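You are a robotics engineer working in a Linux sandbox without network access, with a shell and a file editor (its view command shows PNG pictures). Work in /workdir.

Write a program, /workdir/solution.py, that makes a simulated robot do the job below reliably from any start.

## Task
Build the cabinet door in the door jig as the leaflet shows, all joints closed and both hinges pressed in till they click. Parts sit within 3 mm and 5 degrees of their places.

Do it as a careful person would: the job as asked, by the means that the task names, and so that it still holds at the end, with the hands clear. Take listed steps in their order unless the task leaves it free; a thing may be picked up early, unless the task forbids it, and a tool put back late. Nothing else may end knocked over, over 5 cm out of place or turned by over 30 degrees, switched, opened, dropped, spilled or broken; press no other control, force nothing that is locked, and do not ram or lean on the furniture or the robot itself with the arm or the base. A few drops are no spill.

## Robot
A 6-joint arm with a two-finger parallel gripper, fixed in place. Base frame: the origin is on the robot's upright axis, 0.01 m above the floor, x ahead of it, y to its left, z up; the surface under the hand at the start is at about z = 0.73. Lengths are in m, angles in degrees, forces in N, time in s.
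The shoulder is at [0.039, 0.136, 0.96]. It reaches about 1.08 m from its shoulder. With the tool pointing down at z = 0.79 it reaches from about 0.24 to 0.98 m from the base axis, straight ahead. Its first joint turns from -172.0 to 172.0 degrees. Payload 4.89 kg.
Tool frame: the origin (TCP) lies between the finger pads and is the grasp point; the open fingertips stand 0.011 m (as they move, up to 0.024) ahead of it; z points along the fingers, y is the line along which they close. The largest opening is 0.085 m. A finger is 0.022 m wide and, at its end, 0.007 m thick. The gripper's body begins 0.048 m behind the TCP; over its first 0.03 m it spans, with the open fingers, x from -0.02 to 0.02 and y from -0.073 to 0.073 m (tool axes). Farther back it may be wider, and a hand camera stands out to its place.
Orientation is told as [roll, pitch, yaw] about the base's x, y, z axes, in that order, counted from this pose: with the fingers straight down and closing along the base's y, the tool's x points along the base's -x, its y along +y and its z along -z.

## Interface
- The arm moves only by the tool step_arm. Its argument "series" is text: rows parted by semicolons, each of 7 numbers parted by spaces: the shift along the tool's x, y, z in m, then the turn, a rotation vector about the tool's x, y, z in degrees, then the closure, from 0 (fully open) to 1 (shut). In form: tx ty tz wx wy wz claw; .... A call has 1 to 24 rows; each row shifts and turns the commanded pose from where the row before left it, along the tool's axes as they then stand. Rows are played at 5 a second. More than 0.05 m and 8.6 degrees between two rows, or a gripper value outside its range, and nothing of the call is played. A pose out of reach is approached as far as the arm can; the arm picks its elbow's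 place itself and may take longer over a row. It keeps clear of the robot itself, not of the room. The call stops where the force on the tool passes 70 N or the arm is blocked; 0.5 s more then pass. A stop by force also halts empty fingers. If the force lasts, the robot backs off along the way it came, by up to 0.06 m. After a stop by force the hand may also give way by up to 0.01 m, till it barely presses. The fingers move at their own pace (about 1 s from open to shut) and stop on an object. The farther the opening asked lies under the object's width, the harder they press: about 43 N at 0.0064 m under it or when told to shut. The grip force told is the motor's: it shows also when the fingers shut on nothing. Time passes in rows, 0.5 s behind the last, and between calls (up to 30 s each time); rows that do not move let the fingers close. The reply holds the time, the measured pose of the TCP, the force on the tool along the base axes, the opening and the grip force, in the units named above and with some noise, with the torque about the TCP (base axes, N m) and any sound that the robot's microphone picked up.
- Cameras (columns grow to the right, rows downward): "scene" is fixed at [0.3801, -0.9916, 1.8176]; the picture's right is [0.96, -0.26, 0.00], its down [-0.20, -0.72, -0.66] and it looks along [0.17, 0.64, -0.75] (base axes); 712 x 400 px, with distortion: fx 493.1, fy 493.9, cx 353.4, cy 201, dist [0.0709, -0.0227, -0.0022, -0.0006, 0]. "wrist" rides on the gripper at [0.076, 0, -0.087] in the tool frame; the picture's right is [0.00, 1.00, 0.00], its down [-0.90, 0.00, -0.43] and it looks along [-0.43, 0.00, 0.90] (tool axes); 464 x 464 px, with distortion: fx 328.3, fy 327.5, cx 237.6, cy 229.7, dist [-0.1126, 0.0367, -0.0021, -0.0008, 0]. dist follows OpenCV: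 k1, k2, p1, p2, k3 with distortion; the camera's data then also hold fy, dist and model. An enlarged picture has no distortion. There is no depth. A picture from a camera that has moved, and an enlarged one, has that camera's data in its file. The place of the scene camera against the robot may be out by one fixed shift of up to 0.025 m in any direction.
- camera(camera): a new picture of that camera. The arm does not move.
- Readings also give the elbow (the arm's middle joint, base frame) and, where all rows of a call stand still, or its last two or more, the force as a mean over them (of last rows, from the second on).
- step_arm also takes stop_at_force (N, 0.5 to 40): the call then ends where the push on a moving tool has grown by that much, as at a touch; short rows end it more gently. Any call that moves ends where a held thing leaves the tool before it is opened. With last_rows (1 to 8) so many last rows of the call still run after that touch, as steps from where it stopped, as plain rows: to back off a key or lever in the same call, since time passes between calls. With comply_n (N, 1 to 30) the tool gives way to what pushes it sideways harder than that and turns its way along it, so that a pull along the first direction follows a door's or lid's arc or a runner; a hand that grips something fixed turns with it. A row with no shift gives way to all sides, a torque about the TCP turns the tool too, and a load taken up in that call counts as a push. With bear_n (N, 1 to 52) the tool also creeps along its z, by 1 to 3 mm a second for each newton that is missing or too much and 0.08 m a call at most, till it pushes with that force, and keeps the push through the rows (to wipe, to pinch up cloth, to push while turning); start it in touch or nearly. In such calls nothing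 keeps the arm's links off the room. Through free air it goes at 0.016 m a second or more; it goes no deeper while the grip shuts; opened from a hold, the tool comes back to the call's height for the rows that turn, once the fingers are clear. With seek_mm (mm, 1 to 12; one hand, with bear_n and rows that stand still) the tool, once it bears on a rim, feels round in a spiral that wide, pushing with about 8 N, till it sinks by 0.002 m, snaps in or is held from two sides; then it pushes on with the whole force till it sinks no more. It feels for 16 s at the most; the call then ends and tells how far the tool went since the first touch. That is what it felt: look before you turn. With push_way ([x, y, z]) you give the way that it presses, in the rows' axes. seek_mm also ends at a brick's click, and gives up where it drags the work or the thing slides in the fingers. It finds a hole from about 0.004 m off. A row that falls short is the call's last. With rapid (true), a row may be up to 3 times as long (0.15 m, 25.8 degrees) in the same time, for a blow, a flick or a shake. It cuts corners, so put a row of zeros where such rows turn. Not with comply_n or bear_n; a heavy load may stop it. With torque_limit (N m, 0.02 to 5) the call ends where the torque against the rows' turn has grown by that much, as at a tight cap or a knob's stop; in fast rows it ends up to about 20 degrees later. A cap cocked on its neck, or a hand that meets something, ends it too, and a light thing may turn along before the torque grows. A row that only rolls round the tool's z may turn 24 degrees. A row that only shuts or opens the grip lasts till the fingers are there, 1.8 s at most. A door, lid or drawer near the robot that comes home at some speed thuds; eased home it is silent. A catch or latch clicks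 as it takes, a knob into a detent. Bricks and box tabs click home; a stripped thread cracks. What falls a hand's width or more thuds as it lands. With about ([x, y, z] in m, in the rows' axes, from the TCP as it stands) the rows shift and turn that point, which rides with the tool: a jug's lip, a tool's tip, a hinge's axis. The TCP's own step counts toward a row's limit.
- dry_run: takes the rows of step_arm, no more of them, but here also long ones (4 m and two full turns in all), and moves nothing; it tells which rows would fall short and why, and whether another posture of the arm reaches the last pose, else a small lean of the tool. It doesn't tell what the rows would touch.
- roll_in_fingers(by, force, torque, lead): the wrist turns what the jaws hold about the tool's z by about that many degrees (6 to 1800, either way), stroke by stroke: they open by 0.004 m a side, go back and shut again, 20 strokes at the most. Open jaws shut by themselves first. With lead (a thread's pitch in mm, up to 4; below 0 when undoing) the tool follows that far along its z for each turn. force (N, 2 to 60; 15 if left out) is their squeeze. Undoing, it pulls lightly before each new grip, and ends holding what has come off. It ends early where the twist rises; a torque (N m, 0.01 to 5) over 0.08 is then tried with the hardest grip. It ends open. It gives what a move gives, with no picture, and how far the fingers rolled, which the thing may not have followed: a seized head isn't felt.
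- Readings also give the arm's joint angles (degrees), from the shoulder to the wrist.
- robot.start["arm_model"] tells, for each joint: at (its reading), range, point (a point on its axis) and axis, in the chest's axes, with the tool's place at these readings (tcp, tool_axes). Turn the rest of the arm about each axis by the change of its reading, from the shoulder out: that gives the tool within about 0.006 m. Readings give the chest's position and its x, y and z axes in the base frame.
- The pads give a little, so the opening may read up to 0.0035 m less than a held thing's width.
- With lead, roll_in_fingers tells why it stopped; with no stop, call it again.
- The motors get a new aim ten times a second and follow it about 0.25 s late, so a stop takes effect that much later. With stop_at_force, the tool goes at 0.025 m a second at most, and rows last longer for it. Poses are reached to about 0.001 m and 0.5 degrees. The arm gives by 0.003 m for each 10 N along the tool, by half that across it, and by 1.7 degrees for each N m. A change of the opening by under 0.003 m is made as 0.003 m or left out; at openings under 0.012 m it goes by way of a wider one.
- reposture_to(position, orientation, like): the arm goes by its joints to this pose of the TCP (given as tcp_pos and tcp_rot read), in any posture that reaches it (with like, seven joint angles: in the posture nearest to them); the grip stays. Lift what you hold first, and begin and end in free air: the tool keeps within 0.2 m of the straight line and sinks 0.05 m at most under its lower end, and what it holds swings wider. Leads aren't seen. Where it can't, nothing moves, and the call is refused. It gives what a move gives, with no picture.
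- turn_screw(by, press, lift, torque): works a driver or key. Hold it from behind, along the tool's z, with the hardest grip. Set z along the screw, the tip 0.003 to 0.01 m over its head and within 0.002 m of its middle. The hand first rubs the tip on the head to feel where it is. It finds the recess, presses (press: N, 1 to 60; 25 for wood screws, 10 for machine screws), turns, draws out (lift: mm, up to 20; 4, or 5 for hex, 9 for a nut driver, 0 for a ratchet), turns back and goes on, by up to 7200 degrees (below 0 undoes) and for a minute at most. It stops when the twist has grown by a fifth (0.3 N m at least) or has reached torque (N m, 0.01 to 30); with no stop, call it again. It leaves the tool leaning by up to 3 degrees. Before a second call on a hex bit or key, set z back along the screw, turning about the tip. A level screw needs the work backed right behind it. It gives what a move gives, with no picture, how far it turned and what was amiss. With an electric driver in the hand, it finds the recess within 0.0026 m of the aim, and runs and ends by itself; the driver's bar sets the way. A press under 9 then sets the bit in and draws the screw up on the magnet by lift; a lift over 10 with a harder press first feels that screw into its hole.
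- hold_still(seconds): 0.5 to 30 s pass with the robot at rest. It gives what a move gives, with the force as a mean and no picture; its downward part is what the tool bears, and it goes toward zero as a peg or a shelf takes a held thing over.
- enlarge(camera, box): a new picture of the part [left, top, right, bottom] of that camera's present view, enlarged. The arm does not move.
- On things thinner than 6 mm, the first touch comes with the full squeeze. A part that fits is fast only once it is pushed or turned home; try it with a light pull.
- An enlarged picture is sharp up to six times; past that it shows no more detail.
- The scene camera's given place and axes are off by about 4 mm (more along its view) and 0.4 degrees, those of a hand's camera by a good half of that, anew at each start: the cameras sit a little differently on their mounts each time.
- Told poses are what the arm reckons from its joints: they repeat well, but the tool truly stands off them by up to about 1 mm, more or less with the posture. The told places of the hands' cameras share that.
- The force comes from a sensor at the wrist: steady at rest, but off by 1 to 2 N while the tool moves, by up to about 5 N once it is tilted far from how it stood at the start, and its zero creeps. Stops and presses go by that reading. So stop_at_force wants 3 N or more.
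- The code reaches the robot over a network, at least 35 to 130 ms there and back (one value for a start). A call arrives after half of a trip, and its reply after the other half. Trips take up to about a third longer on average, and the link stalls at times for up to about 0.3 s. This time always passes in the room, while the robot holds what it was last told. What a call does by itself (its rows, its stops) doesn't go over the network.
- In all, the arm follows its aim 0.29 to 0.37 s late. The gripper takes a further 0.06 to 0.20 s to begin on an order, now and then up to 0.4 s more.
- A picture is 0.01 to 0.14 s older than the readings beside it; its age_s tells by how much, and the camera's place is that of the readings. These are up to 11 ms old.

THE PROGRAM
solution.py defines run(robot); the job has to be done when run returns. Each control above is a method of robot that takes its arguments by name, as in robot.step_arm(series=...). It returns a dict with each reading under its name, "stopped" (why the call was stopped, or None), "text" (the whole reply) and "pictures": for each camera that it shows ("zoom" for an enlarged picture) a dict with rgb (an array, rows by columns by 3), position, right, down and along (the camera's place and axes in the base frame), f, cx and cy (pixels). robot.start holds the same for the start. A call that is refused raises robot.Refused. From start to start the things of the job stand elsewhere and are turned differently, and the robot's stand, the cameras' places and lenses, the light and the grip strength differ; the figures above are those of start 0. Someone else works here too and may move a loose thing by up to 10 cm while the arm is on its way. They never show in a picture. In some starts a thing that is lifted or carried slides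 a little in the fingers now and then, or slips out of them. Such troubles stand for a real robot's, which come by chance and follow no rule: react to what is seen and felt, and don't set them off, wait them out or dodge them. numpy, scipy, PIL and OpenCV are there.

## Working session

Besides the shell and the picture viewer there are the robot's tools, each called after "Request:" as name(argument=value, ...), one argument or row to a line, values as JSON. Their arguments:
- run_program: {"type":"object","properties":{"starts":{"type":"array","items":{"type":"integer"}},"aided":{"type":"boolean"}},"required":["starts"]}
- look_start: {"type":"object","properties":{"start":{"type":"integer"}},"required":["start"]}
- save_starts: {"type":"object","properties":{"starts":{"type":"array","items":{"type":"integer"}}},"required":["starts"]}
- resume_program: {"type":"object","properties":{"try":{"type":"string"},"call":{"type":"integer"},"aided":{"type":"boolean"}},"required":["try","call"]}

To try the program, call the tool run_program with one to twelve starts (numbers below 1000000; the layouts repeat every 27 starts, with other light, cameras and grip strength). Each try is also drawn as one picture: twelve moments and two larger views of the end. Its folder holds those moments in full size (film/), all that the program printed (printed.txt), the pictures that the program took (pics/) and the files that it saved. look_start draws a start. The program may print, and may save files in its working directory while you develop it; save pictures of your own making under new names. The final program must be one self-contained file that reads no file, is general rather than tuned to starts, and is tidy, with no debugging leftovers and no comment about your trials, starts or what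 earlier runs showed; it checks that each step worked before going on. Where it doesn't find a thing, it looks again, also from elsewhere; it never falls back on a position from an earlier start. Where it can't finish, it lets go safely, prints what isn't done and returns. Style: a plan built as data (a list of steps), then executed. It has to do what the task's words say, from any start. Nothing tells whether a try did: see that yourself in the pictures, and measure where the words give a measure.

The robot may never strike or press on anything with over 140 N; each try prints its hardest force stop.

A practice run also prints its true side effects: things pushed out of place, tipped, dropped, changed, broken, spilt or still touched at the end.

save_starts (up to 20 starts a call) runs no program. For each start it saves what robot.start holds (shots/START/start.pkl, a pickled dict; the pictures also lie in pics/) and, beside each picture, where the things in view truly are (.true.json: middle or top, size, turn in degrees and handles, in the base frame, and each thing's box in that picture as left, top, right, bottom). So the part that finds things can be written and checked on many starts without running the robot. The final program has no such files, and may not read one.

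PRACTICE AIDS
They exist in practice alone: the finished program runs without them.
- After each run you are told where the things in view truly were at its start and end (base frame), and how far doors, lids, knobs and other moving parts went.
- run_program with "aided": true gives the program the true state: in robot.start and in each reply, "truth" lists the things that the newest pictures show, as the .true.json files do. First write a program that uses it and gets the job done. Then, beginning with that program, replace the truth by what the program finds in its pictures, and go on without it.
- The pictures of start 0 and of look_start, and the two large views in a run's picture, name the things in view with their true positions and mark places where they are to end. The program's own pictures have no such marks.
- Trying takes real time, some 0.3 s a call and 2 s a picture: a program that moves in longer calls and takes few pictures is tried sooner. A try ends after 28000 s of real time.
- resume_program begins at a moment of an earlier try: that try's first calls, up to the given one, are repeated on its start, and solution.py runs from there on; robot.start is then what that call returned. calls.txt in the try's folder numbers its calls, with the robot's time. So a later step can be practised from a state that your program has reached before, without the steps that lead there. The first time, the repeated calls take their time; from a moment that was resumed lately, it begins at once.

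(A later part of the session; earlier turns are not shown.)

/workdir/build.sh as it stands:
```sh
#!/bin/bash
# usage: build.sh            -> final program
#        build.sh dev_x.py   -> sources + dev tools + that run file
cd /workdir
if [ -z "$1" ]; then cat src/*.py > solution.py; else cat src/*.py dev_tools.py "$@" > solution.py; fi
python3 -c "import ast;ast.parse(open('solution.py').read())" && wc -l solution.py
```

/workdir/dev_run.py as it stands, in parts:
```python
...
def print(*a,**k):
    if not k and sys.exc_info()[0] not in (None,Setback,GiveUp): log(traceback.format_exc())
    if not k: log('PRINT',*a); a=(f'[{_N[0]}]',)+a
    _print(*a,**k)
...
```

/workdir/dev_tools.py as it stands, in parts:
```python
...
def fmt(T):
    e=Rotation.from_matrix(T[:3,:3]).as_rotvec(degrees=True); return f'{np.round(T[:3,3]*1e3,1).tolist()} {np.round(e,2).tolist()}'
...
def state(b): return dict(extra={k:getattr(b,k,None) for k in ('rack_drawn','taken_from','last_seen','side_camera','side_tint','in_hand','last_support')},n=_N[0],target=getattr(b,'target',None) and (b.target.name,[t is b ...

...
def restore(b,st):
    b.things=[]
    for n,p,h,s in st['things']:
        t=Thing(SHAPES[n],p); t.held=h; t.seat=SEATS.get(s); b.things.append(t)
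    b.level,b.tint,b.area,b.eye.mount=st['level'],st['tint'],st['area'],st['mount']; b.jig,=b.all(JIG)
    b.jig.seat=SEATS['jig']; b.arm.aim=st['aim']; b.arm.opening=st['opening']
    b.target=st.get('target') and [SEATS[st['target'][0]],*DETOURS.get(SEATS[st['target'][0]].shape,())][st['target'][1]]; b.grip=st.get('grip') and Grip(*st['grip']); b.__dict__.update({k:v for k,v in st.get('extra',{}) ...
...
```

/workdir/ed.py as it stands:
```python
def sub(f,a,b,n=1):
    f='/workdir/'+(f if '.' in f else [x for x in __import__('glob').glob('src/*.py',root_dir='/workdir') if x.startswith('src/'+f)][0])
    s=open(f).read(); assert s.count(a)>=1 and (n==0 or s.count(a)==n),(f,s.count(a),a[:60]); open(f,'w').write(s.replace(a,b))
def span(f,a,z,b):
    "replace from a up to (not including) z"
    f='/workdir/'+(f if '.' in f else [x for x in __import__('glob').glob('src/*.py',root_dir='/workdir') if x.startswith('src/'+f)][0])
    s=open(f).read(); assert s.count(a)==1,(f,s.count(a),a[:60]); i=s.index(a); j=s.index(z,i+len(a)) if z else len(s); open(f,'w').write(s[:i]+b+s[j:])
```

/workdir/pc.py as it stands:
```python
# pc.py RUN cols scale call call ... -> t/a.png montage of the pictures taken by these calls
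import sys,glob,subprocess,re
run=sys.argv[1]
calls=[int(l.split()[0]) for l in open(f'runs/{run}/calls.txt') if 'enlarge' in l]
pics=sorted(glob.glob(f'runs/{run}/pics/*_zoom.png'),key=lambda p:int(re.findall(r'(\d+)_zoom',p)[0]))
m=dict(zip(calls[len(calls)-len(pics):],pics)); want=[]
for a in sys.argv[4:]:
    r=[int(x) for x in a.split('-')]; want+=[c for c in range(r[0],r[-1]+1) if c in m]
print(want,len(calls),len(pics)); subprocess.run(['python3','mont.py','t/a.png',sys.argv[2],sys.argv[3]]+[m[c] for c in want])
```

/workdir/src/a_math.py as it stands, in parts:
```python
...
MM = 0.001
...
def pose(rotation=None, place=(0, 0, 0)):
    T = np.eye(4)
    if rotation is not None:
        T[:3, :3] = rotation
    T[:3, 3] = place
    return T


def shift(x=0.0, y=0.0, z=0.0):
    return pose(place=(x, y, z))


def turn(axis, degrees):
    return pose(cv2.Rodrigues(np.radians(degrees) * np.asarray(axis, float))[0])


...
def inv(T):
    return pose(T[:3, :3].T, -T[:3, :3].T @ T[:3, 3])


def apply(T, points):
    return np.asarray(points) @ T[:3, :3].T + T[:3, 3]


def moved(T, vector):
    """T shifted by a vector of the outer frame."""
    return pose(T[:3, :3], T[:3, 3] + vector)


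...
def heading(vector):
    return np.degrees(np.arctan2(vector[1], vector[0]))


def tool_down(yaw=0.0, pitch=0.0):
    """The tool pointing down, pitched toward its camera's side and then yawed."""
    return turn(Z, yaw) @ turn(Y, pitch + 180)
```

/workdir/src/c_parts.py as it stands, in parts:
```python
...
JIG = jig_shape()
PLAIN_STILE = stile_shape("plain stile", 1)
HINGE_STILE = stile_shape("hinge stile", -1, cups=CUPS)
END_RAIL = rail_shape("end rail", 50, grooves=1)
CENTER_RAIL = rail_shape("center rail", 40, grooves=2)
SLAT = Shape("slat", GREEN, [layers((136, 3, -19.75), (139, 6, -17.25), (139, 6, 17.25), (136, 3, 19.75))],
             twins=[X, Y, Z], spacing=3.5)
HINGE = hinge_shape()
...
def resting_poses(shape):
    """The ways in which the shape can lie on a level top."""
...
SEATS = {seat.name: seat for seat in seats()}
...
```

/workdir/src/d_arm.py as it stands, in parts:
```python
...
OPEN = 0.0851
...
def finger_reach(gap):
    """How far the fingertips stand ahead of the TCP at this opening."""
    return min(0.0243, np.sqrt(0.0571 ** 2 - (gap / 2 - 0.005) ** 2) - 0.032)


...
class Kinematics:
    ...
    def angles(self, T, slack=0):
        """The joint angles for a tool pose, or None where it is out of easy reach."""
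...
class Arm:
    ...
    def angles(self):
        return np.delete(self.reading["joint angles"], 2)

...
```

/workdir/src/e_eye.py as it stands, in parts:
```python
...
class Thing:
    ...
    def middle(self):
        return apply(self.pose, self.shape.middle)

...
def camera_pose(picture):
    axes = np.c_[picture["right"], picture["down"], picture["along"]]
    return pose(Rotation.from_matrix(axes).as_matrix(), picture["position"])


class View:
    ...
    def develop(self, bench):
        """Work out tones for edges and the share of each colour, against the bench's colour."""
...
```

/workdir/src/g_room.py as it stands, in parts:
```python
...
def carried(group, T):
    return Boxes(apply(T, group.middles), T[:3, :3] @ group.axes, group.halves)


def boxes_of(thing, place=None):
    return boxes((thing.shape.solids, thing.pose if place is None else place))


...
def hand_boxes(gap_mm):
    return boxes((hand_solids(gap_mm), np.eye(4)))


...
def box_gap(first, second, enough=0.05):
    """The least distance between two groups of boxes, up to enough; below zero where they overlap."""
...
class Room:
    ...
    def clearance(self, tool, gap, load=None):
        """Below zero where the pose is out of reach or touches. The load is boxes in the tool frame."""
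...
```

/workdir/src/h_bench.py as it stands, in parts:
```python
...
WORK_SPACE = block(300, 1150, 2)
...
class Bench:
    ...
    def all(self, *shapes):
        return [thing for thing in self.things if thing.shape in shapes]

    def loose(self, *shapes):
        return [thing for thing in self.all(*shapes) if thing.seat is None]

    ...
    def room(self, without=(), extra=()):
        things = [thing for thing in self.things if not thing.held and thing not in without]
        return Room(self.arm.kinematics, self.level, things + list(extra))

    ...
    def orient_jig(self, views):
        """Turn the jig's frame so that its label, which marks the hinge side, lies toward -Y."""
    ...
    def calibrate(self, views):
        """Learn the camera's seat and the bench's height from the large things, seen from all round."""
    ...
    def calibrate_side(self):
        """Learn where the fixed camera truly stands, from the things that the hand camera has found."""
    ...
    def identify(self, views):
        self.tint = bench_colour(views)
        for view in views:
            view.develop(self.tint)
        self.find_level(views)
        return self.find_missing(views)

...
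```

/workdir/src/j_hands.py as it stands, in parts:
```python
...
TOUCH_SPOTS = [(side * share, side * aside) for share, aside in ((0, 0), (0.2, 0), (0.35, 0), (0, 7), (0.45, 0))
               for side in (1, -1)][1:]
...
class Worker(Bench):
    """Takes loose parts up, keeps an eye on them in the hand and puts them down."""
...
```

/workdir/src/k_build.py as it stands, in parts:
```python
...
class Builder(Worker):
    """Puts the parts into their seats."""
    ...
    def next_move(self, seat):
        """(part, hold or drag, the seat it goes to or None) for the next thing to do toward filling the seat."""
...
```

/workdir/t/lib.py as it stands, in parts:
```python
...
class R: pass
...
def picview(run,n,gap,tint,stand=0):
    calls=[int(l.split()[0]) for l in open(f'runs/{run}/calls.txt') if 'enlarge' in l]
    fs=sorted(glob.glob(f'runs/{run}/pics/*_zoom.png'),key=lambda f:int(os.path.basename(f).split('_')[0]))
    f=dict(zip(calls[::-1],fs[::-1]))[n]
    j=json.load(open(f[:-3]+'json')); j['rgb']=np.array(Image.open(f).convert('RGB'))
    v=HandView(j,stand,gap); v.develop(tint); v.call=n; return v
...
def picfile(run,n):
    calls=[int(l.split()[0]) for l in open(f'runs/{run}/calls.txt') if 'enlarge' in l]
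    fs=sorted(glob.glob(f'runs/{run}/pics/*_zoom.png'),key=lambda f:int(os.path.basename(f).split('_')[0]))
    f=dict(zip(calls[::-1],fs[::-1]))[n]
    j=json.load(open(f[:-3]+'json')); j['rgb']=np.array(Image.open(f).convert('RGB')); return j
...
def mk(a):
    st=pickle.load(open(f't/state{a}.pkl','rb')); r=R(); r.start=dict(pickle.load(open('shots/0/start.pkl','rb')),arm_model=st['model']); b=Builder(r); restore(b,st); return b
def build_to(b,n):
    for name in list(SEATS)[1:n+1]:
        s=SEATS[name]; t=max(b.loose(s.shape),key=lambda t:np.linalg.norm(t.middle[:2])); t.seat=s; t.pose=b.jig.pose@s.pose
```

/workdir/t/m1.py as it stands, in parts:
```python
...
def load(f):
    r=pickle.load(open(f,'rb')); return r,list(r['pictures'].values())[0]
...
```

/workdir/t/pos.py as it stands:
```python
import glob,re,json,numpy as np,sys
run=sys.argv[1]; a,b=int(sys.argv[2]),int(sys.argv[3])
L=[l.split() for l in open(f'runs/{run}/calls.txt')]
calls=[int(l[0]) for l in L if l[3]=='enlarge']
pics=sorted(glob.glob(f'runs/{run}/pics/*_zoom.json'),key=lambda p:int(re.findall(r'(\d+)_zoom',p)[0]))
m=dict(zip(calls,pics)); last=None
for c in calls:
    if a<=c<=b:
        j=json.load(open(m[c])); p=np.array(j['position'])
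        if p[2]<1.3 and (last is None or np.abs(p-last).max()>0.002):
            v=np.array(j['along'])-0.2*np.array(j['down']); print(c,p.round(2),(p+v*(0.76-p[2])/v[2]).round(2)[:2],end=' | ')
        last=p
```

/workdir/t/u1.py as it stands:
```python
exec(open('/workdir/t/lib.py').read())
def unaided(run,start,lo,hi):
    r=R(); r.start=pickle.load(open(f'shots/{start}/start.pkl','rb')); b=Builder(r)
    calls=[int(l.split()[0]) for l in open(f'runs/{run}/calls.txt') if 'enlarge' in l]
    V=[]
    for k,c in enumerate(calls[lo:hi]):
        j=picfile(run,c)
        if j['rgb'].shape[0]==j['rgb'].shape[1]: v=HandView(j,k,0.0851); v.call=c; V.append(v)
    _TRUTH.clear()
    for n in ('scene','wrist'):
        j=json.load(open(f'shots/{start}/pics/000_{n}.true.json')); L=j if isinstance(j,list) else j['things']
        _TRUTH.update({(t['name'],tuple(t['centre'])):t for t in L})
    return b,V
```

```bash
cd /workdir && cat > t/v5.py <<'E'
# MC: parts dropped behind the door; is there a way to get them back?
exec(open('/workdir/t/lib.py').read())
def slide(thing,point,vec):
    "quasi-static drag of a flat part by a point"
    size=np.ptp(thing.shape.corners,axis=0); c2=(size.max()/4)**2*(1 if thing.shape in (PLAIN_STILE,HINGE_STILE) else 6)
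    p=point.copy()
    for _ in range(20):
        v=vec/20; r=(p-thing.middle)*[1,1,0]
        w=np.cross(r,v)[2]/(c2+r@r)
        thing.pose=shift(*(p+v))@turn(Z,np.degrees(w))@shift(*-p)@thing.pose; p=p+v
def case(a,n,seed):
    rng=np.random.default_rng(seed*1000+a*20+n)
    b=mk(a); build_to(b,n); seat=list(SEATS.values())[n+1]
    t=max(b.loose(seat.shape),key=lambda t:np.linalg.norm(t.middle[:2]))
    for o in b.loose(END_RAIL,CENTER_RAIL):
        if o is not t: b.things.remove(o)
    if seat.shape is SLAT:
        for o in b.loose(SLAT):
            if o is not t: b.things.remove(o)
    flats=[T for T in resting_poses(t.shape) if abs(T[2,1])>0.9]
    for _ in range(200):
        stile=t.shape is HINGE_STILE
        T=flats[rng.integers(len(flats))]; long=T[:3,np.ptp(t.shape.corners,axis=0).argmax()]
        t.pose=b.jig.pose@shift(seat.pose[0,3]+rng.normal(0,0.04),0.06+abs(rng.normal(0,0.065)),-0.012)@turn(Z,rng.normal(0,10 if stile else 45)-heading(long)+180*rng.integers(2))@T
        if box_gap(boxes_of(t),b.room([t]).things)>0: break
    else: return None
    at=(inv(b.jig.pose)@t.pose)[:2,3]; r=np.hypot(*t.middle[:2]); seq=''; t0=time.time()
    for k in range(14):
        th,m,tg=b.next_move(seat)
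        if m is None: seq+='X'; break
        if isinstance(m,Drag): slide(th,apply(m.tool,np.array([0,0,0.024])),m.vector); seq+='d'; b.missed.append(m.tool)
        elif tg: seq+='S'; break
        else: seq+='a'; th.pose=m.goal
        b.laid_aside.append(th)
    print(a,n,seed,(at*1e3).round(),round(r,3),seq,round(time.time()-t0),flush=True)
    return seq
if __name__=='__main__':
    n=int(sys.argv[1])
    for seed in range(int(sys.argv[2])):
        for a in range(17): case(a,n,seed)
E
(timeout 560 python3 t/v5.py 12 4 > t/mc12.txt 2>&1 &) ; timeout 560 python3 t/v5.py 10 4 > t/mc10.txt 2>&1; sleep 5; for f in t/mc12.txt t/mc10.txt; do wc -l $f; grep -v 'S [0-9]*$' $f; done
```

```text
24 t/mc12.txt
Traceback (most recent call last):
  File "/workdir/t/v5.py", line 40, in <module>
    for a in range(17): case(a,n,seed)
                        ~~~~^^^^^^^^^^
  File "/workdir/t/v5.py", line 29, in case
    th,m,tg=b.next_move(seat)
            ~~~~~~~~~~~^^^^^^
  File "solution.py", line 2149, in next_move
    if drag := self.drag_free(other):
               ~~~~~~~~~~~~~~^^^^^^^
  File "solution.py", line 2120, in drag_free
    goals = self.goals(thing) + list(self.asides(thing))
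                                ~~~~^^^^^^^^^^^^^^^^^^^^
  File "solution.py", line 2068, in asides
    goals, places = self.goals(thing), self.free_places(thing)
                                       ~~~~~~~~~~~~~~~~^^^^^^^
  File "solution.py", line 1691, in free_places
    on_bench = self.overhang(apply(place, thing.shape.corners)) < 0
               ~~~~~~~~~~~~~^^^^^^^^^^^^^^^^^^^^^^^^^^^^^^^^^^^
  File "solution.py", line 1200, in overhang
    return (points[:, :2] @ self.area[:, :2].T + self.area[:, 2]).max()
                            ~~~~~~~~~^^^^^^^
TypeError: 'NoneType' object is not subscriptable
25 t/mc10.txt
Traceback (most recent call last):
  File "/workdir/t/v5.py", line 40, in <module>
    for a in range(17): case(a,n,seed)
                        ~~~~^^^^^^^^^^
  File "/workdir/t/v5.py", line 29, in case
    th,m,tg=b.next_move(seat)
            ~~~~~~~~~~~^^^^^^
  File "solution.py", line 2149, in next_move
    if drag := self.drag_free(other):
               ~~~~~~~~~~~~~~^^^^^^^
  File "solution.py", line 2120, in drag_free
    goals = self.goals(thing) + list(self.asides(thing))
                                ~~~~^^^^^^^^^^^^^^^^^^^^
  File "solution.py", line 2068, in asides
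    goals, places = self.goals(thing), self.free_places(thing)
                                       ~~~~~~~~~~~~~~~~^^^^^^^
  File "solution.py", line 1691, in free_places
    on_bench = self.overhang(apply(place, thing.shape.corners)) < 0
               ~~~~~~~~~~~~~^^^^^^^^^^^^^^^^^^^^^^^^^^^^^^^^^^^
  File "solution.py", line 1200, in overhang
    return (points[:, :2] @ self.area[:, :2].T + self.area[:, 2]).max()
                            ~~~~~~~~~^^^^^^^
TypeError: 'NoneType' object is not subscriptable
```

```bash
cd /workdir && python3 - <<'E'
s=open('t/v5.py').read()
s=s.replace("b=mk(a); build_to","b=mk(a); c=np.vstack([t.corners for t in b.things]+[b.jig.middle+WORK_SPACE.corners]); b.area=ConvexHull(c[c[:,2]<b.level+0.03,:2]).equations; build_to")
s=s.replace("for a in range(17):","for a in [*range(17),1030]:")
open('t/v5.py','w').write(s)
E
python3 - <<'E'
import pickle
for a in [*range(17),1030]:
    st=pickle.load(open(f'/workdir/t/state{a}.pkl','rb'))
    print(a,[ (n[:4],p[:2,3].round(2).tolist()) for n,p,h,s in st['things'] if n in('door jig','leaflet')],end='; ')
E
(timeout 560 python3 t/v5.py 12 8 > t/mc12.txt 2>&1 &) ; timeout 560 python3 t/v5.py 10 8 > t/mc10.txt 2>&1; sleep 5; for f in t/mc12.txt t/mc10.txt; do wc -l $f; grep -v 'S [0-9]*$' $f; done
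```

```text
0 [('door', [0.76, -0.11]), ('leaf', [1.05, -0.01])]; 1 [('door', [0.76, -0.05]), ('leaf', [1.04, 0.19])]; 2 [('door', [0.77, -0.25]), ('leaf', [1.09, -0.15])]; 3 [('door', [0.74, -0.07]), ('leaf', [1.05, -0.02])]; 4 [('door', [0.81, -0.19]), ('leaf', [1.12, -0.06])]; 5 [('door', [0.83, -0.11]), ('leaf', [1.13, -0.0])]; 6 [('door', [0.75, -0.28]), ('leaf', [1.07, -0.19])]; 7 [('door', [0.85, -0.05]), ('leaf', [1.12, -0.04])]; 8 [('door', [0.86, -0.16]), ('leaf', [1.16, -0.07])]; 9 [('door', [0.71, -0.13]), ('leaf', [0.99, -0.1])]; 10 [('door', [0.79, -0.12]), ('leaf', [1.1, -0.02])]; 11 [('door', [0.73, -0.04]), ('leaf', [1.05, 0.1])]; 12 [('door', [0.8, -0.14]), ('leaf', [1.07, -0.08])]; 13 [('door', [0.84, 0.02]), ('leaf', [1.16, 0.11])]; 14 [('door', [0.84, -0.13]), ('leaf', [1.13, 0.02])]; 15 [('door', [0.78, -0.13]), ('leaf', [1.09, -0.05])]; 16 [('door', [0.76, -0.0]), ('leaf', [1.01, 0.01])]; 1030 [('door', [0.81, -0.19]), ('leaf', [1.12, -0.06])]; 15 t/mc12.txt
7 12 0 [ 44. 129.] 0.99 dadddddddddddd 80
13 12 0 [-31. 167.] 1.011 X 8
26 t/mc10.txt
13 10 0 [ 75. 175.] 1.024 X 14
Traceback (most recent call last):
  File "/workdir/t/v5.py", line 40, in <module>
    for a in [*range(17),1030]: case(a,n,seed)
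                                ~~~~^^^^^^^^^^
  File "/workdir/t/v5.py", line 13, in case
    b=mk(a); c=np.vstack([t.corners for t in b.things]+[b.jig.middle+WORK_SPACE.corners]); b.area=ConvexHull(c[c[:,2]<b.level+0.03,:2]).equations; build_to(b,n); seat=list(SEATS.values())[n+1]
                                                                                                                                                   ~~~~~~~~^^^^^
  File "<string>", line 85, in build_to
ValueError: max() iterable argument is empty
```

```bash
cd /workdir && pgrep -f v5.py; cat t/mc12.txt; head -17 t/mc10.txt
```

```text
9680
9682
0 12 0 [ 42. 108.] 0.88 S 0
1 12 0 [-42. 100.] 0.852 daS 7
2 12 0 [-65. 146.] 0.944 dS 3
3 12 0 [-38. 125.] 0.857 S 0
4 12 0 [-40. 148.] 0.969 dS 3
5 12 0 [38. 97.] 0.935 dS 3
6 12 0 [  9. 168.] 0.968 S 0
7 12 0 [ 44. 129.] 0.99 dadddddddddddd 80
8 12 0 [-29. 130.] 0.998 ddddddS 49
9 12 0 [-26. 152.] 0.868 adS 7
10 12 0 [-56. 139.] 0.939 dS 4
11 12 0 [ 20. 113.] 0.845 dS 4
12 12 0 [-11. 105.] 0.912 aaS 5
13 12 0 [-31. 167.] 1.011 X 8
14 12 0 [-66. 113.] 0.95 daS 6
15 12 0 [-29. 131.] 0.918 daS 5
0 10 0 [ 38. 107.] 0.878 S 0
1 10 0 [145. 108.] 0.897 S 1
2 10 0 [114.  76.] 0.916 dS 7
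3 10 0 [ 79. 126.] 0.879 S 0
4 10 0 [155.  91.] 0.955 dS 14
5 10 0 [ 76. 118.] 0.962 dS 11
6 10 0 [ 92. 121.] 0.945 dS 7
7 10 0 [ 85. 118.] 0.986 dadS 32
8 10 0 [125. 158.] 1.043 daS 12
9 10 0 [ 65. 137.] 0.868 aS 4
10 10 0 [42. 95.] 0.902 dS 18
11 10 0 [98. 94.] 0.831 dS 14
12 10 0 [ 94. 120.] 0.95 addS 30
13 10 0 [ 75. 175.] 1.024 X 14
14 10 0 [101.  95.] 0.969 S 0
15 10 0 [ 84. 129.] 0.928 S 1
16 10 0 [138. 115.] 0.888 daaS 12
```

```bash
cd /workdir && kill 9680 9682 2>/dev/null; sed -i 's/for a in \[\*range(17),1030\]:/for a in range(17):/' t/v5.py; cat > t/v6.py <<'E'
__name__='x'
exec(open('/workdir/t/v5.py').read())
def touches(self, thing):
        own, size = boxes_of(thing), np.ptp(thing.shape.corners, axis=0)
        along = thing.pose[:3, size.argmax()]
        pitches = 0, 10, -10, 22, -22, 35, -35
        for yaws in ((90, -90, 0, 180), (45, -45, 135, -135)):
          for (share, aside), gap, pitch, yaw in itertools.product(TOUCH_SPOTS, (0.045, 0), pitches, yaws):
            if gap and (thing.shape is HINGE or yaw % 180 != 90 or abs(share) > 0.3):
                continue
            spot = thing.middle + share * size.max() * along + aside * MM * np.cross(Z, along)
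            tool = moved(tool_down(heading(along) + yaw, pitch), spot + 0.06 * Z) @ shift(z=-finger_reach(gap))
            for _ in range(6):
                tool = moved(tool, -Z * (left := box_gap(carried(hand_boxes(round(gap / MM)), tool), own)))
            if left < 0.5 * MM:
                yield tool, gap
Worker.touches=touches
if sys.argv[1]=='a':
    b=mk(1030); P=pickle.load(open('t/p1030.pkl','rb'))
    st,=b.all(HINGE_STILE); seat=SEATS['hinge stile']; st.pose=P[754]; room=b.room([st])
    for t,g in b.touches(st):
        if room.clearance(t,g)>0.002: print(fmt(t),g,room.clearance(t,g))
    for k in range(12):
        t0=time.time(); th,m,tg=b.next_move(seat); print(k,type(m).__name__,fmt(inv(b.jig.pose)@st.pose),isinstance(m,Drag) and (m.tool[:3,3],m.vector),round(box_gap(boxes_of(st),b.room([st]).things)*1e3),round(time.time()-t0),flush=True)
        if not isinstance(m,Drag): break
        slide(th,apply(m.tool,np.array([0,0,0.024])),m.vector); b.missed.append(m.tool)
else:
    for c in ((13,12,0),(13,10,0),(7,12,0),(8,12,0)): case(*c)
E
(timeout 500 python3 t/v6.py b > t/o6b.txt 2>&1 &) ; timeout 400 python3 t/v6.py a; sleep 100; cat t/o6b.txt
```

```text
[914.7, -409.1, 795.2] [-156.0, -46.71, -49.19] 0 0.015114179659474224
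[914.7, -409.1, 795.2] [-41.85, 139.79, 13.2] 0 0.015114179659474258
0 Drag [30.6, 156.5, -1.5] [90.34, -6.6, -6.47] (array([ 0.915, -0.409,  0.795]), array([-0.059, -0.028,  0.   ])) 10 5
1 Drag [70.6, 134.6, -1.5] [89.49, -15.97, -15.76] (array([ 0.903, -0.338,  0.793]), array([-0.012,  0.005,  0.   ])) -5 4
2 Drag [68.0, 127.1, -1.5] [89.07, -18.9, -18.66] (array([ 0.93 , -0.265,  0.793]), array([-0.018, -0.006,  0.   ])) -8 3
3 Hold [74.6, 110.0, -1.5] [89.07, -18.9, -18.66] False -7 0
13 12 0 [-31. 167.] 1.011 X 11
13 10 0 [ 75. 175.] 1.024 X 18
```

```bash
cd /workdir && cat t/o6b.txt; cat runs/058_start1016/printed.txt; wc -l runs/058_start1016/calls.txt; python3 t/pos.py 058_start1016 600 900 | tr '|' '\n' | tail -62 | head -30; grep -v enlarge runs/058_start1016/calls.txt | tail -62 | head -24; cat runs/058_start1016/*.json 2>/dev/null | head -c 600
```

```text
13 12 0 [-31. 167.] 1.011 X 11
13 10 0 [ 75. 175.] 1.024 X 18
7 12 0 [ 44. 129.] 0.99 dadddddddddddd 88
fit the center rail: the center rail slipped out of the fingers
fit the right rail: the fingers missed the end rail
fit the right rail: the end rail is not where it was
fit the right slat 3: the slat slipped out of the fingers
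fit the right hinge: the cup hinge slipped out of the fingers
fit the left hinge: the cup hinge is not where it was
fit the left hinge: the cup hinge cannot be gripped as it lies
fit the left hinge: the cup hinge is not where it was
fit the left hinge: the cup hinge cannot be gripped as it lies
fit the left hinge: the cup hinge is not where it was
fit the left hinge: the cup hinge cannot be gripped as it lies
fit the left hinge: the cup hinge cannot be gripped as it lies
fit the left hinge: the cup hinge cannot be gripped as it lies
fit the left hinge: the cup hinge is not where it was
fit the left hinge: the cup hinge cannot be gripped as it lies
fit the left hinge: the cup hinge is not where it was
fit the left hinge: the cup hinge cannot be gripped as it lies
fit the left hinge: the cup hinge is not where it was
fit the left hinge: the cup hinge cannot be gripped as it lies
fit the left hinge: the cup hinge cannot be gripped as it lies
fit the left hinge: the cup hinge cannot be gripped as it lies
fit the left hinge: the cup hinge cannot be gripped as it lies
fit the left hinge: the cup hinge cannot be gripped as it lies
fit the left hinge: the cup hinge cannot be gripped as it lies
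fit the left hinge: the cup hinge cannot be gripped as it lies
Not done: fit the left hinge; check the door; take the hand away
1138 runs/058_start1016/calls.txt
 715 [ 0.57 -0.18  1.17] [ 0.62 -0.18] 
 717 [ 0.57 -0.44  1.17] [ 0.62 -0.44] 
 719 [ 0.68 -0.44  1.14] [ 0.82 -0.44] 
 721 [ 0.68 -0.18  1.14] [ 0.82 -0.18] 
 723 [0.68 0.08 1.15] [0.82 0.08] 
 725 [0.68 0.34 1.14] [0.82 0.34] 
 727 [0.67 0.25 1.15] [0.7  0.37] 
 729 [0.66 0.03 1.15] [0.7  0.15] 
 731 [ 0.66 -0.19  1.15] [ 0.7  -0.07] 
 733 [ 0.66 -0.43  1.15] [ 0.7  -0.31] 
 736 [ 0.71 -0.37  1.15] [ 0.72 -0.49] 
 738 [ 0.71 -0.13  1.15] [ 0.72 -0.25] 
 740 [0.71 0.11 1.15] [ 0.72 -0.01] 
 742 [0.71 0.35 1.15] [0.72 0.23] 
 744 [0.85 0.14 1.15] [0.73 0.1 ] 
 746 [ 0.85 -0.09  1.15] [ 0.73 -0.14] 
 748 [0.69 0.46 0.95] [0.69 0.43] 
 751 [0.61 0.38 0.93] [0.69 0.42] 
 754 [0.71 0.35 0.93] [0.69 0.46] 
 761 [ 0.72 -0.18  1.11] [ 0.81 -0.19] 
 768 [ 0.74 -0.18  1.11] [ 0.82 -0.19] 
 795 [ 0.6  -0.1   1.13] [ 0.94 -0.29] 
 799 [0.88 0.13 1.08] [1.06 0.13] 
 803 [1.03 0.15 1.04] [1.06 0.13] 
 807 [1.02 0.13 1.12] [1.06 0.11] 
 809 [ 0.87 -0.    1.14] [1.06 0.11] 
 811 [0.88 0.1  1.08] [1.06 0.11] 
 814 [1.02 0.08 1.12] [1.06 0.11] 
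 816 [1.03 0.06 0.98] [1.04 0.09] 
 819 [0.9  0.09 1.02] [1.05 0.09] 
1024 1879.7 s step_arm
1026 1882.0 s step_arm
1028 1886.5 s step_arm
1030 1892.2 s step_arm
1031 1897.0 s step_arm
1033 1910.1 s step_arm
1036 1916.0 s step_arm
1037 1917.6 s step_arm
1039 1923.3 s step_arm
1040 1924.5 s step_arm
1042 1934.3 s step_arm
1045 1940.0 s step_arm
1046 1941.3 s step_arm
1049 1947.2 s step_arm
1050 1949.0 s step_arm
1052 1954.1 s step_arm
1054 1956.3 s step_arm
1056 1962.0 s step_arm
1057 1963.3 s step_arm
1059 1974.4 s step_arm
1062 1980.2 s step_arm
1063 1981.4 s step_arm
1066 1987.3 s step_arm
1067 1989.0 s step_arm
```

View /workdir/runs/058_start1016/film.png

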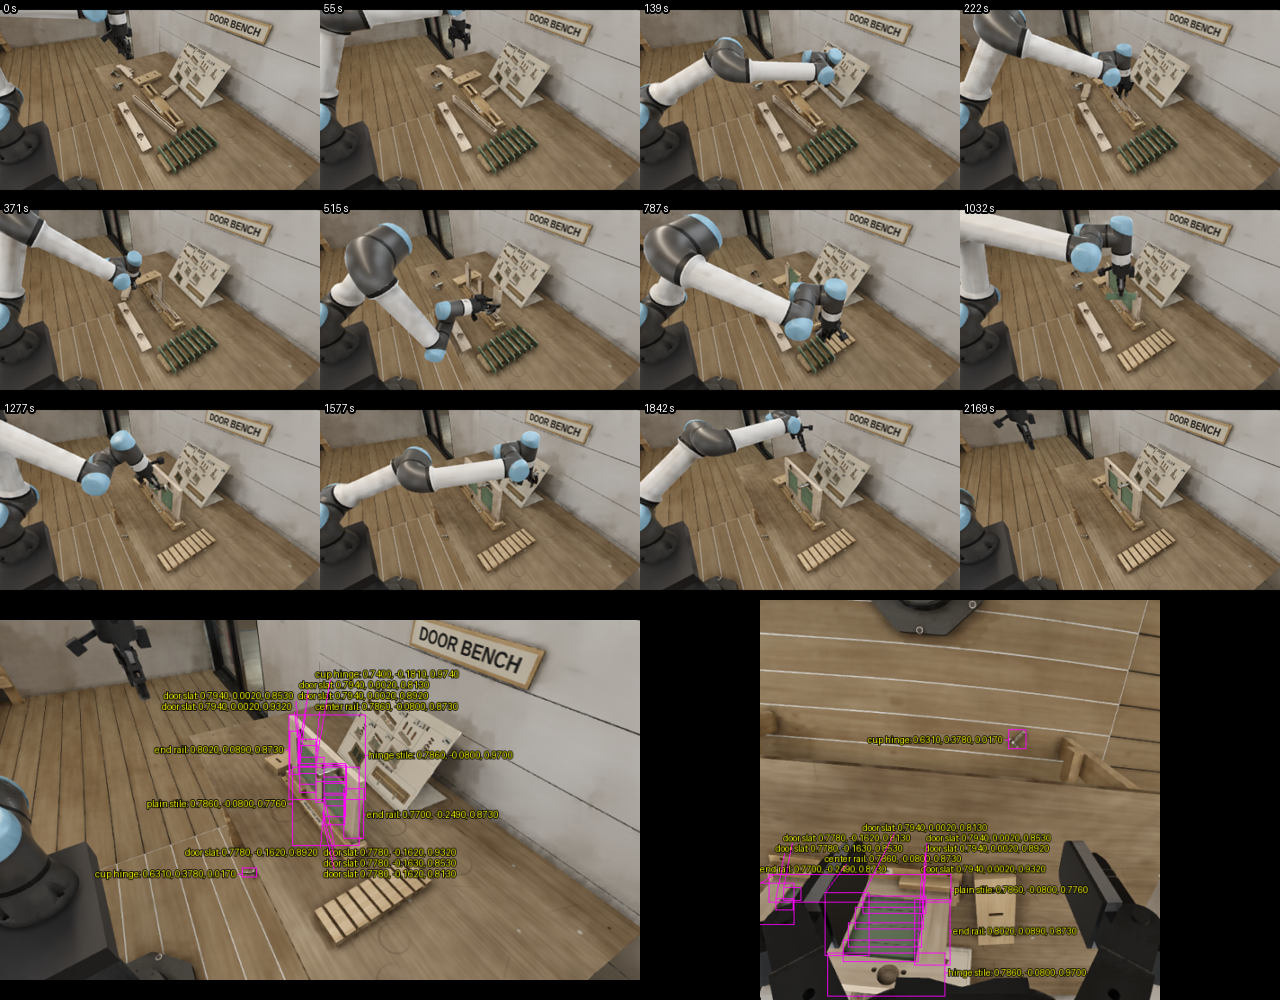

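```bash
cd /workdir && python3 t/pos.py 058_start1016 660 716 | tr '|' '\n'; awk '$1>=680 && $1<=703' runs/058_start1016/calls.txt | tr '\n' ';'; python3 pc.py 058_start1016 4 0.6 683-708; sed -n 100,183p src/d_arm.py
```

```text
660 [ 0.69 -0.02  1.  ] [ 50.64 -17.36] 
 669 [ 0.69 -0.02  1.  ] [ 61.32 -21.4 ] 
 681 [ 0.56 -0.08  1.19] [ 1.01 -0.08] 
 684 [0.6  0.18 0.93] [0.64 0.26] 
 687 [0.64 0.29 0.95] [0.64 0.27] 
 690 [0.71 0.3  0.93] [0.62 0.25] 
 701 [ 0.61 -0.21  1.12] [ 0.65 -0.19] 
 703 [ 0.74 -0.04  1.07] [ 0.65 -0.19] 
 705 [ 0.56 -0.04  1.07] [ 0.65 -0.19] 
 707 [ 0.48 -0.19  1.08] [ 0.65 -0.19] 
 709 [ 0.74 -0.34  1.08] [ 0.65 -0.19] 
 711 [0.57 0.34 1.17] [0.61 0.34] 
 713 [0.57 0.08 1.17] [0.62 0.08] 
 715 [ 0.57 -0.18  1.17] [ 0.62 -0.18] 
 680 1104.1 s step_arm;681 1104.1 s enlarge;682 1104.2 s enlarge;683 1108.7 s step_arm;684 1108.8 s enlarge;685 1108.8 s enlarge;686 1111.8 s step_arm;687 1111.8 s enlarge;688 1111.9 s enlarge;689 1115.6 s step_arm;690 1115.6 s enlarge;691 1116.5 s step_arm;692 1119.2 s step_arm;693 1120.9 s step_arm;694 1123.0 s step_arm;695 1129.9 s step_arm;696 1133.1 s step_arm;697 1134.6 s step_arm;698 1135.9 s step_arm;699 1138.5 s step_arm;700 1140.8 s step_arm;701 1140.8 s enlarge;702 1143.8 s step_arm;703 1143.8 s enlarge;[684, 685, 687, 688, 690, 701, 703, 705, 707] 554 554

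    @property
    def at(self):
        rotation = Rotation.from_euler("xyz", self.reading["tcp_rot"], degrees=True).as_matrix()
        return pose(rotation * [-1, 1, -1], self.reading["tcp_pos"])

    @property
    def gap(self):
        return self.reading["finger_gap"]

    @property
    def force(self):
        return np.array(self.reading["ft_force"])

    @property
    def torque(self):
        return np.array(self.reading["wrist_torque"])

    @property
    def angles(self):
        return np.delete(self.reading["joint angles"], 2)

    def play(self, poses, rest=0, **options):
        """Go through the poses, one a row, then rest for some rows. True if nothing stopped the arm."""
        poses = list(poses) + [poses[-1]] * rest
        closure = np.clip(1 - self.opening / OPEN, 0, 1)
        for first in range(0, len(poses), 24):
            rows, way = [], [self.aim]
            for T in poses[first:first + 24]:
                step = untwist(inv(way[-1]) @ T)
                move, spin = step[:3].round(4), np.degrees(step[3:]).round(1)
                rows.append(" ".join(f"{v:.4f}" for v in (*move, *spin, closure)))
                way.append(way[-1] @ twist(np.r_[move, np.radians(spin)]))
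            self.reading = self.robot.step_arm(series="; ".join(rows), **options)
            self.heard += self.reading["text"]
            self.aim = way[-1]
            halted = bool(self.reading["stopped"]) or "out of reach" in self.reading["text"]
            if halted:
                self.aim = self._nearest(way)
            distance, angle = apart(self.aim, self.at)
            slack = np.linalg.norm(self.force) / 10 + (0 if rest > 1 and first + 24 >= len(poses) else 0.5)
            if distance > (0.9 + 4 * slack) * MM or angle > 0.6 + 1.5 * slack:
                self.aim = self.at
            if halted:
                return False
        return True

    def _nearest(self, way):
        here = self.at
        fine = [way[0]] + [T for a, b in zip(way, way[1:]) for T in line(a, b, 0.3 * MM, 0.2)]
        return min(fine, key=lambda T: np.dot(apart(T, here), (1, MM)))

    def go(self, T, step=0.04, rest=0, **options):
        return self.play(line(self.aim, T, step), rest, **options)

    def feed(self, way, legs, force):
        """Go along a way by legs of (length, step) in mm. False if the push grew by the force before the end."""
        counts = [(length, round(length / step)) for length, step in legs]
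        gone = np.cumsum([length / count for length, count in counts for _ in range(count)])
        return self.play([moved(self.aim, way * length * MM) for length in gone], stop_at_force=force)

    def wait(self, rows=2):
        self.play([self.aim] * rows)

    def set_opening(self, gap):
        self.opening = gap
        self.wait(2)

    def settle(self, T, points, way, tolerance):
        """Bring these points of the tool frame where pose T puts them, most exactly across a way.

        The arm drops very small changes of its aim, so each try comes in from a step aside on all axes.
        """
        correction = np.zeros(6)
        for attempt in range(7):
            aim = T @ twist(correction)
            aside = moved(pose(turn(np.ones(3), 1.2)[:3, :3] @ aim[:3, :3], aim[:3, 3]), np.array([-2.5, 2.5, 3]) * MM)
            self.play(line(self.aim, aside, 0.02) + [aside, aim], rest=3)
            miss = np.linalg.norm((apply(self.at, points) - apply(T, points)) * (1 - 0.7 * np.abs(way)), axis=1).max()
            if miss < tolerance * (1 + attempt / 5):
                return
            correction += 0.5 * untwist(inv(self.at) @ T)
```

View /workdir/t/a.png

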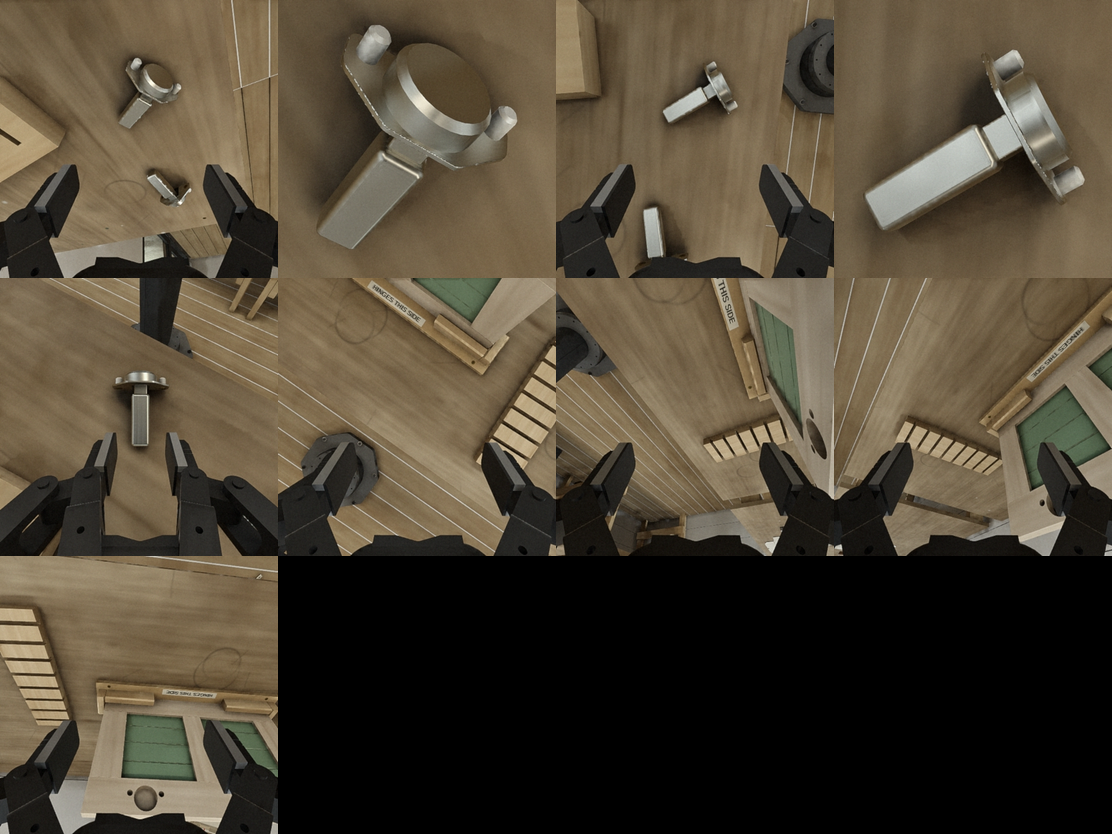

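```bash
cd /workdir && cat > /tmp/e.py <<'E'
from ed import *
sub('j','''        pitches = 0, 10, -10, 22, -22, 35, -35
        for (share, aside), gap, pitch, yaw in itertools.product(TOUCH_SPOTS, (0.045, 0), pitches, (90, -90, 0, 180)):
            if gap and (thing.shape is HINGE or yaw % 180 == 0 or abs(share) > 0.3):
                continue
            spot = thing.middle + share * size.max() * along + aside * MM * np.cross(Z, along)
            tool = moved(tool_down(heading(along) + yaw, pitch), spot + 0.06 * Z) @ shift(z=-finger_reach(gap))
''','''        skews, pitches, yaws = (0, 45), (0, 10, -10, 22, -22, 35, -35), (90, -90, 0, 180)
        for skew, (share, aside), gap, pitch, yaw in itertools.product(skews, TOUCH_SPOTS, (0.045, 0), pitches, yaws):
            if gap and (thing.shape is HINGE or skew or yaw % 180 == 0 or abs(share) > 0.3):
                continue
            spot = thing.middle + share * size.max() * along + aside * MM * np.cross(Z, along)
            tool = moved(tool_down(heading(along) + skew + yaw, pitch), spot + 0.06 * Z) @ shift(z=-finger_reach(gap))
''')
E
PYTHONPATH=. python3 /tmp/e.py
cat > t/v7.py <<'E'
exec(open('/workdir/t/lib.py').read())
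run='060_start1030'
st=pickle.load(open('t/state1030.pkl','rb')); r=R(); r.start=pickle.load(open('shots/1030/start.pkl','rb')); b=Builder(r); restore(b,st)
# side camera from the survey's pictures, with the things where they were at the start
exec(open('/workdir/t/u1.py').read().split('\n',1)[1])
c,V=unaided(run,1030,0,27); c.identify(V[:18])
for v in V: v.develop(c.tint)
last=None
for v in V:
    if last is not None and np.abs(v.told-last.told).max()<0.002: v.stand=last.stand
    last=v
c.jig,=c.all(JIG); c.jig.seat=SEATS['jig']; c.orient_jig(V); c.calibrate(V)
calls=[int(l.split()[0]) for l in open(f'runs/{run}/calls.txt') if 'enlarge' in l]
pics=[p for p in (picfile(run,n) for n in calls[18:40]) if p['rgb'].shape[0]!=p['rgb'].shape[1]]; print(len(pics))
it=iter(pics); c.robot.enlarge=lambda **k:{'pictures':{'zoom':next(it)}}
T=moved(tool_down(),(0.42,0.15,1.15)); c.arm.reading=dict(c.arm.reading,tcp_pos=[0.42,0.15,1.15],**{'joint angles':np.insert(c.arm.kinematics.angles(T),2,0)})
c.calibrate_side(); print(fmt(inv(camera_pose(r.start['pictures']['scene']))@c.side_camera),fmt(c.jig.pose))
c.area=b.area; build_to(c,12)
s,=c.all(HINGE_STILE); c.things.remove(s); c.last_seen=np.array([0.97,-0.28,0.8])
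c.arm.aim=picview(run,740,0.0851,c.tint).tool; c.arm.opening=OPEN
S=state(c); S['n']=739; pickle.dump(S,open(f'runs/{run}/ck739.pkl','wb')); print(fmt(c.arm.aim))
E
python3 t/v7.py && echo "060_start1030/ck739.pkl 1" > resume.txt && cat > dev_aim.py <<'E'
_resumed=resumed
def resumed(robot,p):
    b=_resumed(robot,p); b.arm.aim=b.arm.at; return b
TRIES=5
E
./build.sh dev_run.py dev_aim.py
```

```text
6
[2.6, -13.5, 11.2] [0.08, -0.39, 0.02] [807.3, -189.9, 761.3] [0.0, -0.0, -93.35]
[921.7, -209.6, 1020.4] [83.59, 144.26, -10.52]
2618 solution.py
```

Request:
resume_program(
  try="060_start1030",
  call=739,
  aided=true,
)

```text
start 1030: the program ran to its end; ended at 1776 s after 261 calls; force stops 0; side effects: none; picture: runs/062_start1030/film.png
truly, at the start (base frame, m): plain stile middle [0.705, -0.205, 0.774], turned -84.0 degrees; end rail middle [0.927, -0.008, 0.759], turned 152.0 degrees; end rail middle [0.9, -0.173, 0.766], turned 83.0 degrees; center rail middle [0.741, -0.169, 0.766], turned 9.0 degrees; door slat middle [0.682, -0.513, 0.779], turned -88.0 degrees; door slat middle [0.718, -0.513, 0.779], turned -88.0 degrees; door slat middle [0.754, -0.512, 0.779], turned -88.0 degrees; door slat middle [0.79, -0.509, 0.779], turned -88.0 degrees; door slat middle [0.826, -0.511, 0.779], turned -88.0 degrees; door slat middle [0.862, -0.505, 0.779], turned -88.0 degrees; door slat middle [0.898, -0.507, 0.779], turned -88.0 degrees; door slat middle [0.934, -0.508, 0.779], turned -88.0 degrees; hinge stile middle [0.598, -0.22, 0.759], turned 90.0 degrees; cup hinge middle [0.747, 0.24, 0.759], turned -159.0 degrees; cup hinge middle [0.599, 0.056, 0.759], turned 20.0 degrees; rail block middle [0.797, 0.088, 0.765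], turned -100.0 degrees
truly, at the end (base frame, m): plain stile middle [0.807, -0.191, 0.786], turned 87.0 degrees; end rail middle [0.797, -0.361, 0.883], turned 87.0 degrees; end rail middle [0.816, -0.021, 0.883], turned -93.0 degrees; center rail middle [0.807, -0.191, 0.883], turned -93.0 degrees; door slat middle [0.802, -0.273, 0.942], turned 87.0 degrees; door slat middle [0.802, -0.273, 0.902], turned 87.0 degrees; door slat middle [0.802, -0.273, 0.863], turned 86.0 degrees; door slat middle [0.802, -0.273, 0.823], turned 87.0 degrees; door slat middle [0.811, -0.109, 0.942], turned 87.0 degrees; door slat middle [0.812, -0.109, 0.902], turned 87.0 degrees; door slat middle [0.812, -0.108, 0.863], turned 87.0 degrees; door slat middle [0.812, -0.109, 0.823], turned 87.0 degrees; hinge stile middle [0.807, -0.191, 0.98], turned -93.0 degrees; cup hinge middle [0.747, 0.24, 0.759], turned -159.0 degrees; cup hinge middle [0.599, 0.056, 0.759], turned 20.0 degrees
[781] fit the hinge stile: the hinge stile is not where it was
[932] fit the hinge stile: the hinge stile was set down to be gripped anew
[1000] The door is built.
```

```bash
cd /workdir && grep -E "next_move|refresh|PRINT|take|put_down" runs/062_start1030/log.txt | cut -c1-210 | head -60
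```

```text
[751 885s]   next_move hinge stile ('[914.8, -409.3, 795.2] [-155.96, -46.78, -49.17]', 0, array([-0.059, -0.028,  0.   ])) cpu 5
[761 910s]   refresh hinge stile [962.1, -229.7, 759.1] [63.78, -78.39, -77.3] [] cpu 2
[761 916s]   next_move hinge stile ('[915.1, -409.2, 795.2] [-155.98, -46.74, -49.18]', 0, array([-0.059, -0.028,  0.   ])) cpu 5
[774 940s]   next_move hinge stile seat=[0.0, 0.0, 219.0] [0.0, 0.0, 180.0] cost 0.4 grip [30.0, 19.0, 0.0] [0.0, 127.28, -127.28] open 68 rock 0 cpu 0
[781 949s] PRINT fit the hinge stile: the hinge stile is not where it was
[793 1023s]   next_move hinge stile ('[932.6, -269.9, 795.2] [-143.76, -97.89, -12.58]', 0, array([0.005, 0.012, 0.   ])) cpu 4
[803 1049s]   refresh hinge stile [933.9, -265.9, 759.6] [58.16, -85.46, -84.36] [0.9, 0.1, 0.6] cpu 1
[803 1053s]   next_move hinge stile ('[932.3, -269.8, 795.0] [-143.78, -97.86, -12.58]', 0, array([0.005, 0.012, 0.   ])) cpu 4
[812 1072s]   next_move hinge stile ('[932.3, -269.8, 795.0] [-96.51, 141.8, 8.44]', 0, array([0.005, 0.012, 0.   ])) cpu 4
[822 1089s]   refresh hinge stile [934.0, -266.0, 759.5] [58.18, -85.58, -84.3] [1.0, 0.0, 0.5] cpu 1
[822 1093s]   next_move hinge stile ('[932.4, -269.9, 794.9] [-96.48, 141.82, 8.44]', 0, array([0.005, 0.012, 0.   ])) cpu 4
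[832 1119s]   next_move hinge stile ('[905.4, -338.5, 791.5] [33.64, 176.83, -0.0]', 0.045, array([0.005, 0.012, 0.   ])) cpu 4
[843 1136s]   refresh hinge stile [933.8, -265.9, 759.5] [58.13, -85.46, -84.36] [0.8, 0.1, 0.5] cpu 1
[843 1140s]   next_move hinge stile ('[905.2, -338.4, 791.5] [33.62, 176.83, -0.0]', 0.045, array([0.005, 0.012, 0.   ])) cpu 4
[856 1163s]   next_move hinge stile ('[909.4, -327.3, 791.5] [-176.83, 33.62, 0.0]', 0.045, array([-0.005, -0.012,  0.   ])) cpu 4
[867 1180s]   refresh hinge stile [937.4, -255.3, 759.6] [58.41, -85.25, -84.12] [0.4, -0.3, 0.6] cpu 1
[867 1184s]   next_move hinge stile ('[907.7, -332.0, 795.0] [-143.48, -98.26, -12.55]', 0, array([0.019, 0.23 , 0.   ])) cpu 4
[882 1224s]   next_move hinge stile seat=[0.0, 0.0, 219.0] [0.0, 0.0, 180.0] cost 0.4 grip [-30.0, 19.0, 0.0] [90.0, 0.0, 0.0] open 68 rock 0 cpu 0
[892 1239s]   refresh hinge stile [956.7, -27.8, 759.3] [58.29, -84.63, -84.19] [0.7, 0.2, 0.3] cpu 1
[892 1239s]   next_move hinge stile seat=[0.0, 0.0, 219.0] [0.0, 0.0, 180.0] cost 0.4 grip [-30.0, 19.0, 0.0] [90.0, 0.0, 0.0] open 68 rock 0 cpu 0
[898 1250s]   take gap 50.1/50.0 cpu 0
[932 1328s] PRINT fit the hinge stile: the hinge stile was set down to be gripped anew
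[933 1331s]   next_move hinge stile seat=True cost 0.0 grip [30.0, 0.0, 27.3] [0.0, 180.0, 0.0] open 37 rock 0 cpu 0
[939 1340s]   refresh hinge stile [806.8, -191.4, 980.6] [2.36, 2.28, 86.64] [-0.2, -0.4, 0.6] cpu 1
[939 1340s]   next_move hinge stile seat=True cost 0.0 grip [30.0, 0.0, 27.3] [0.0, 180.0, 0.0] open 37 rock 0 cpu 0
[945 1351s]   take gap 18.8/19.0 cpu 0
[1000 1435s] checkpoint 1000 take the hand away
[1000 1435s] PRINT The door is built.
```

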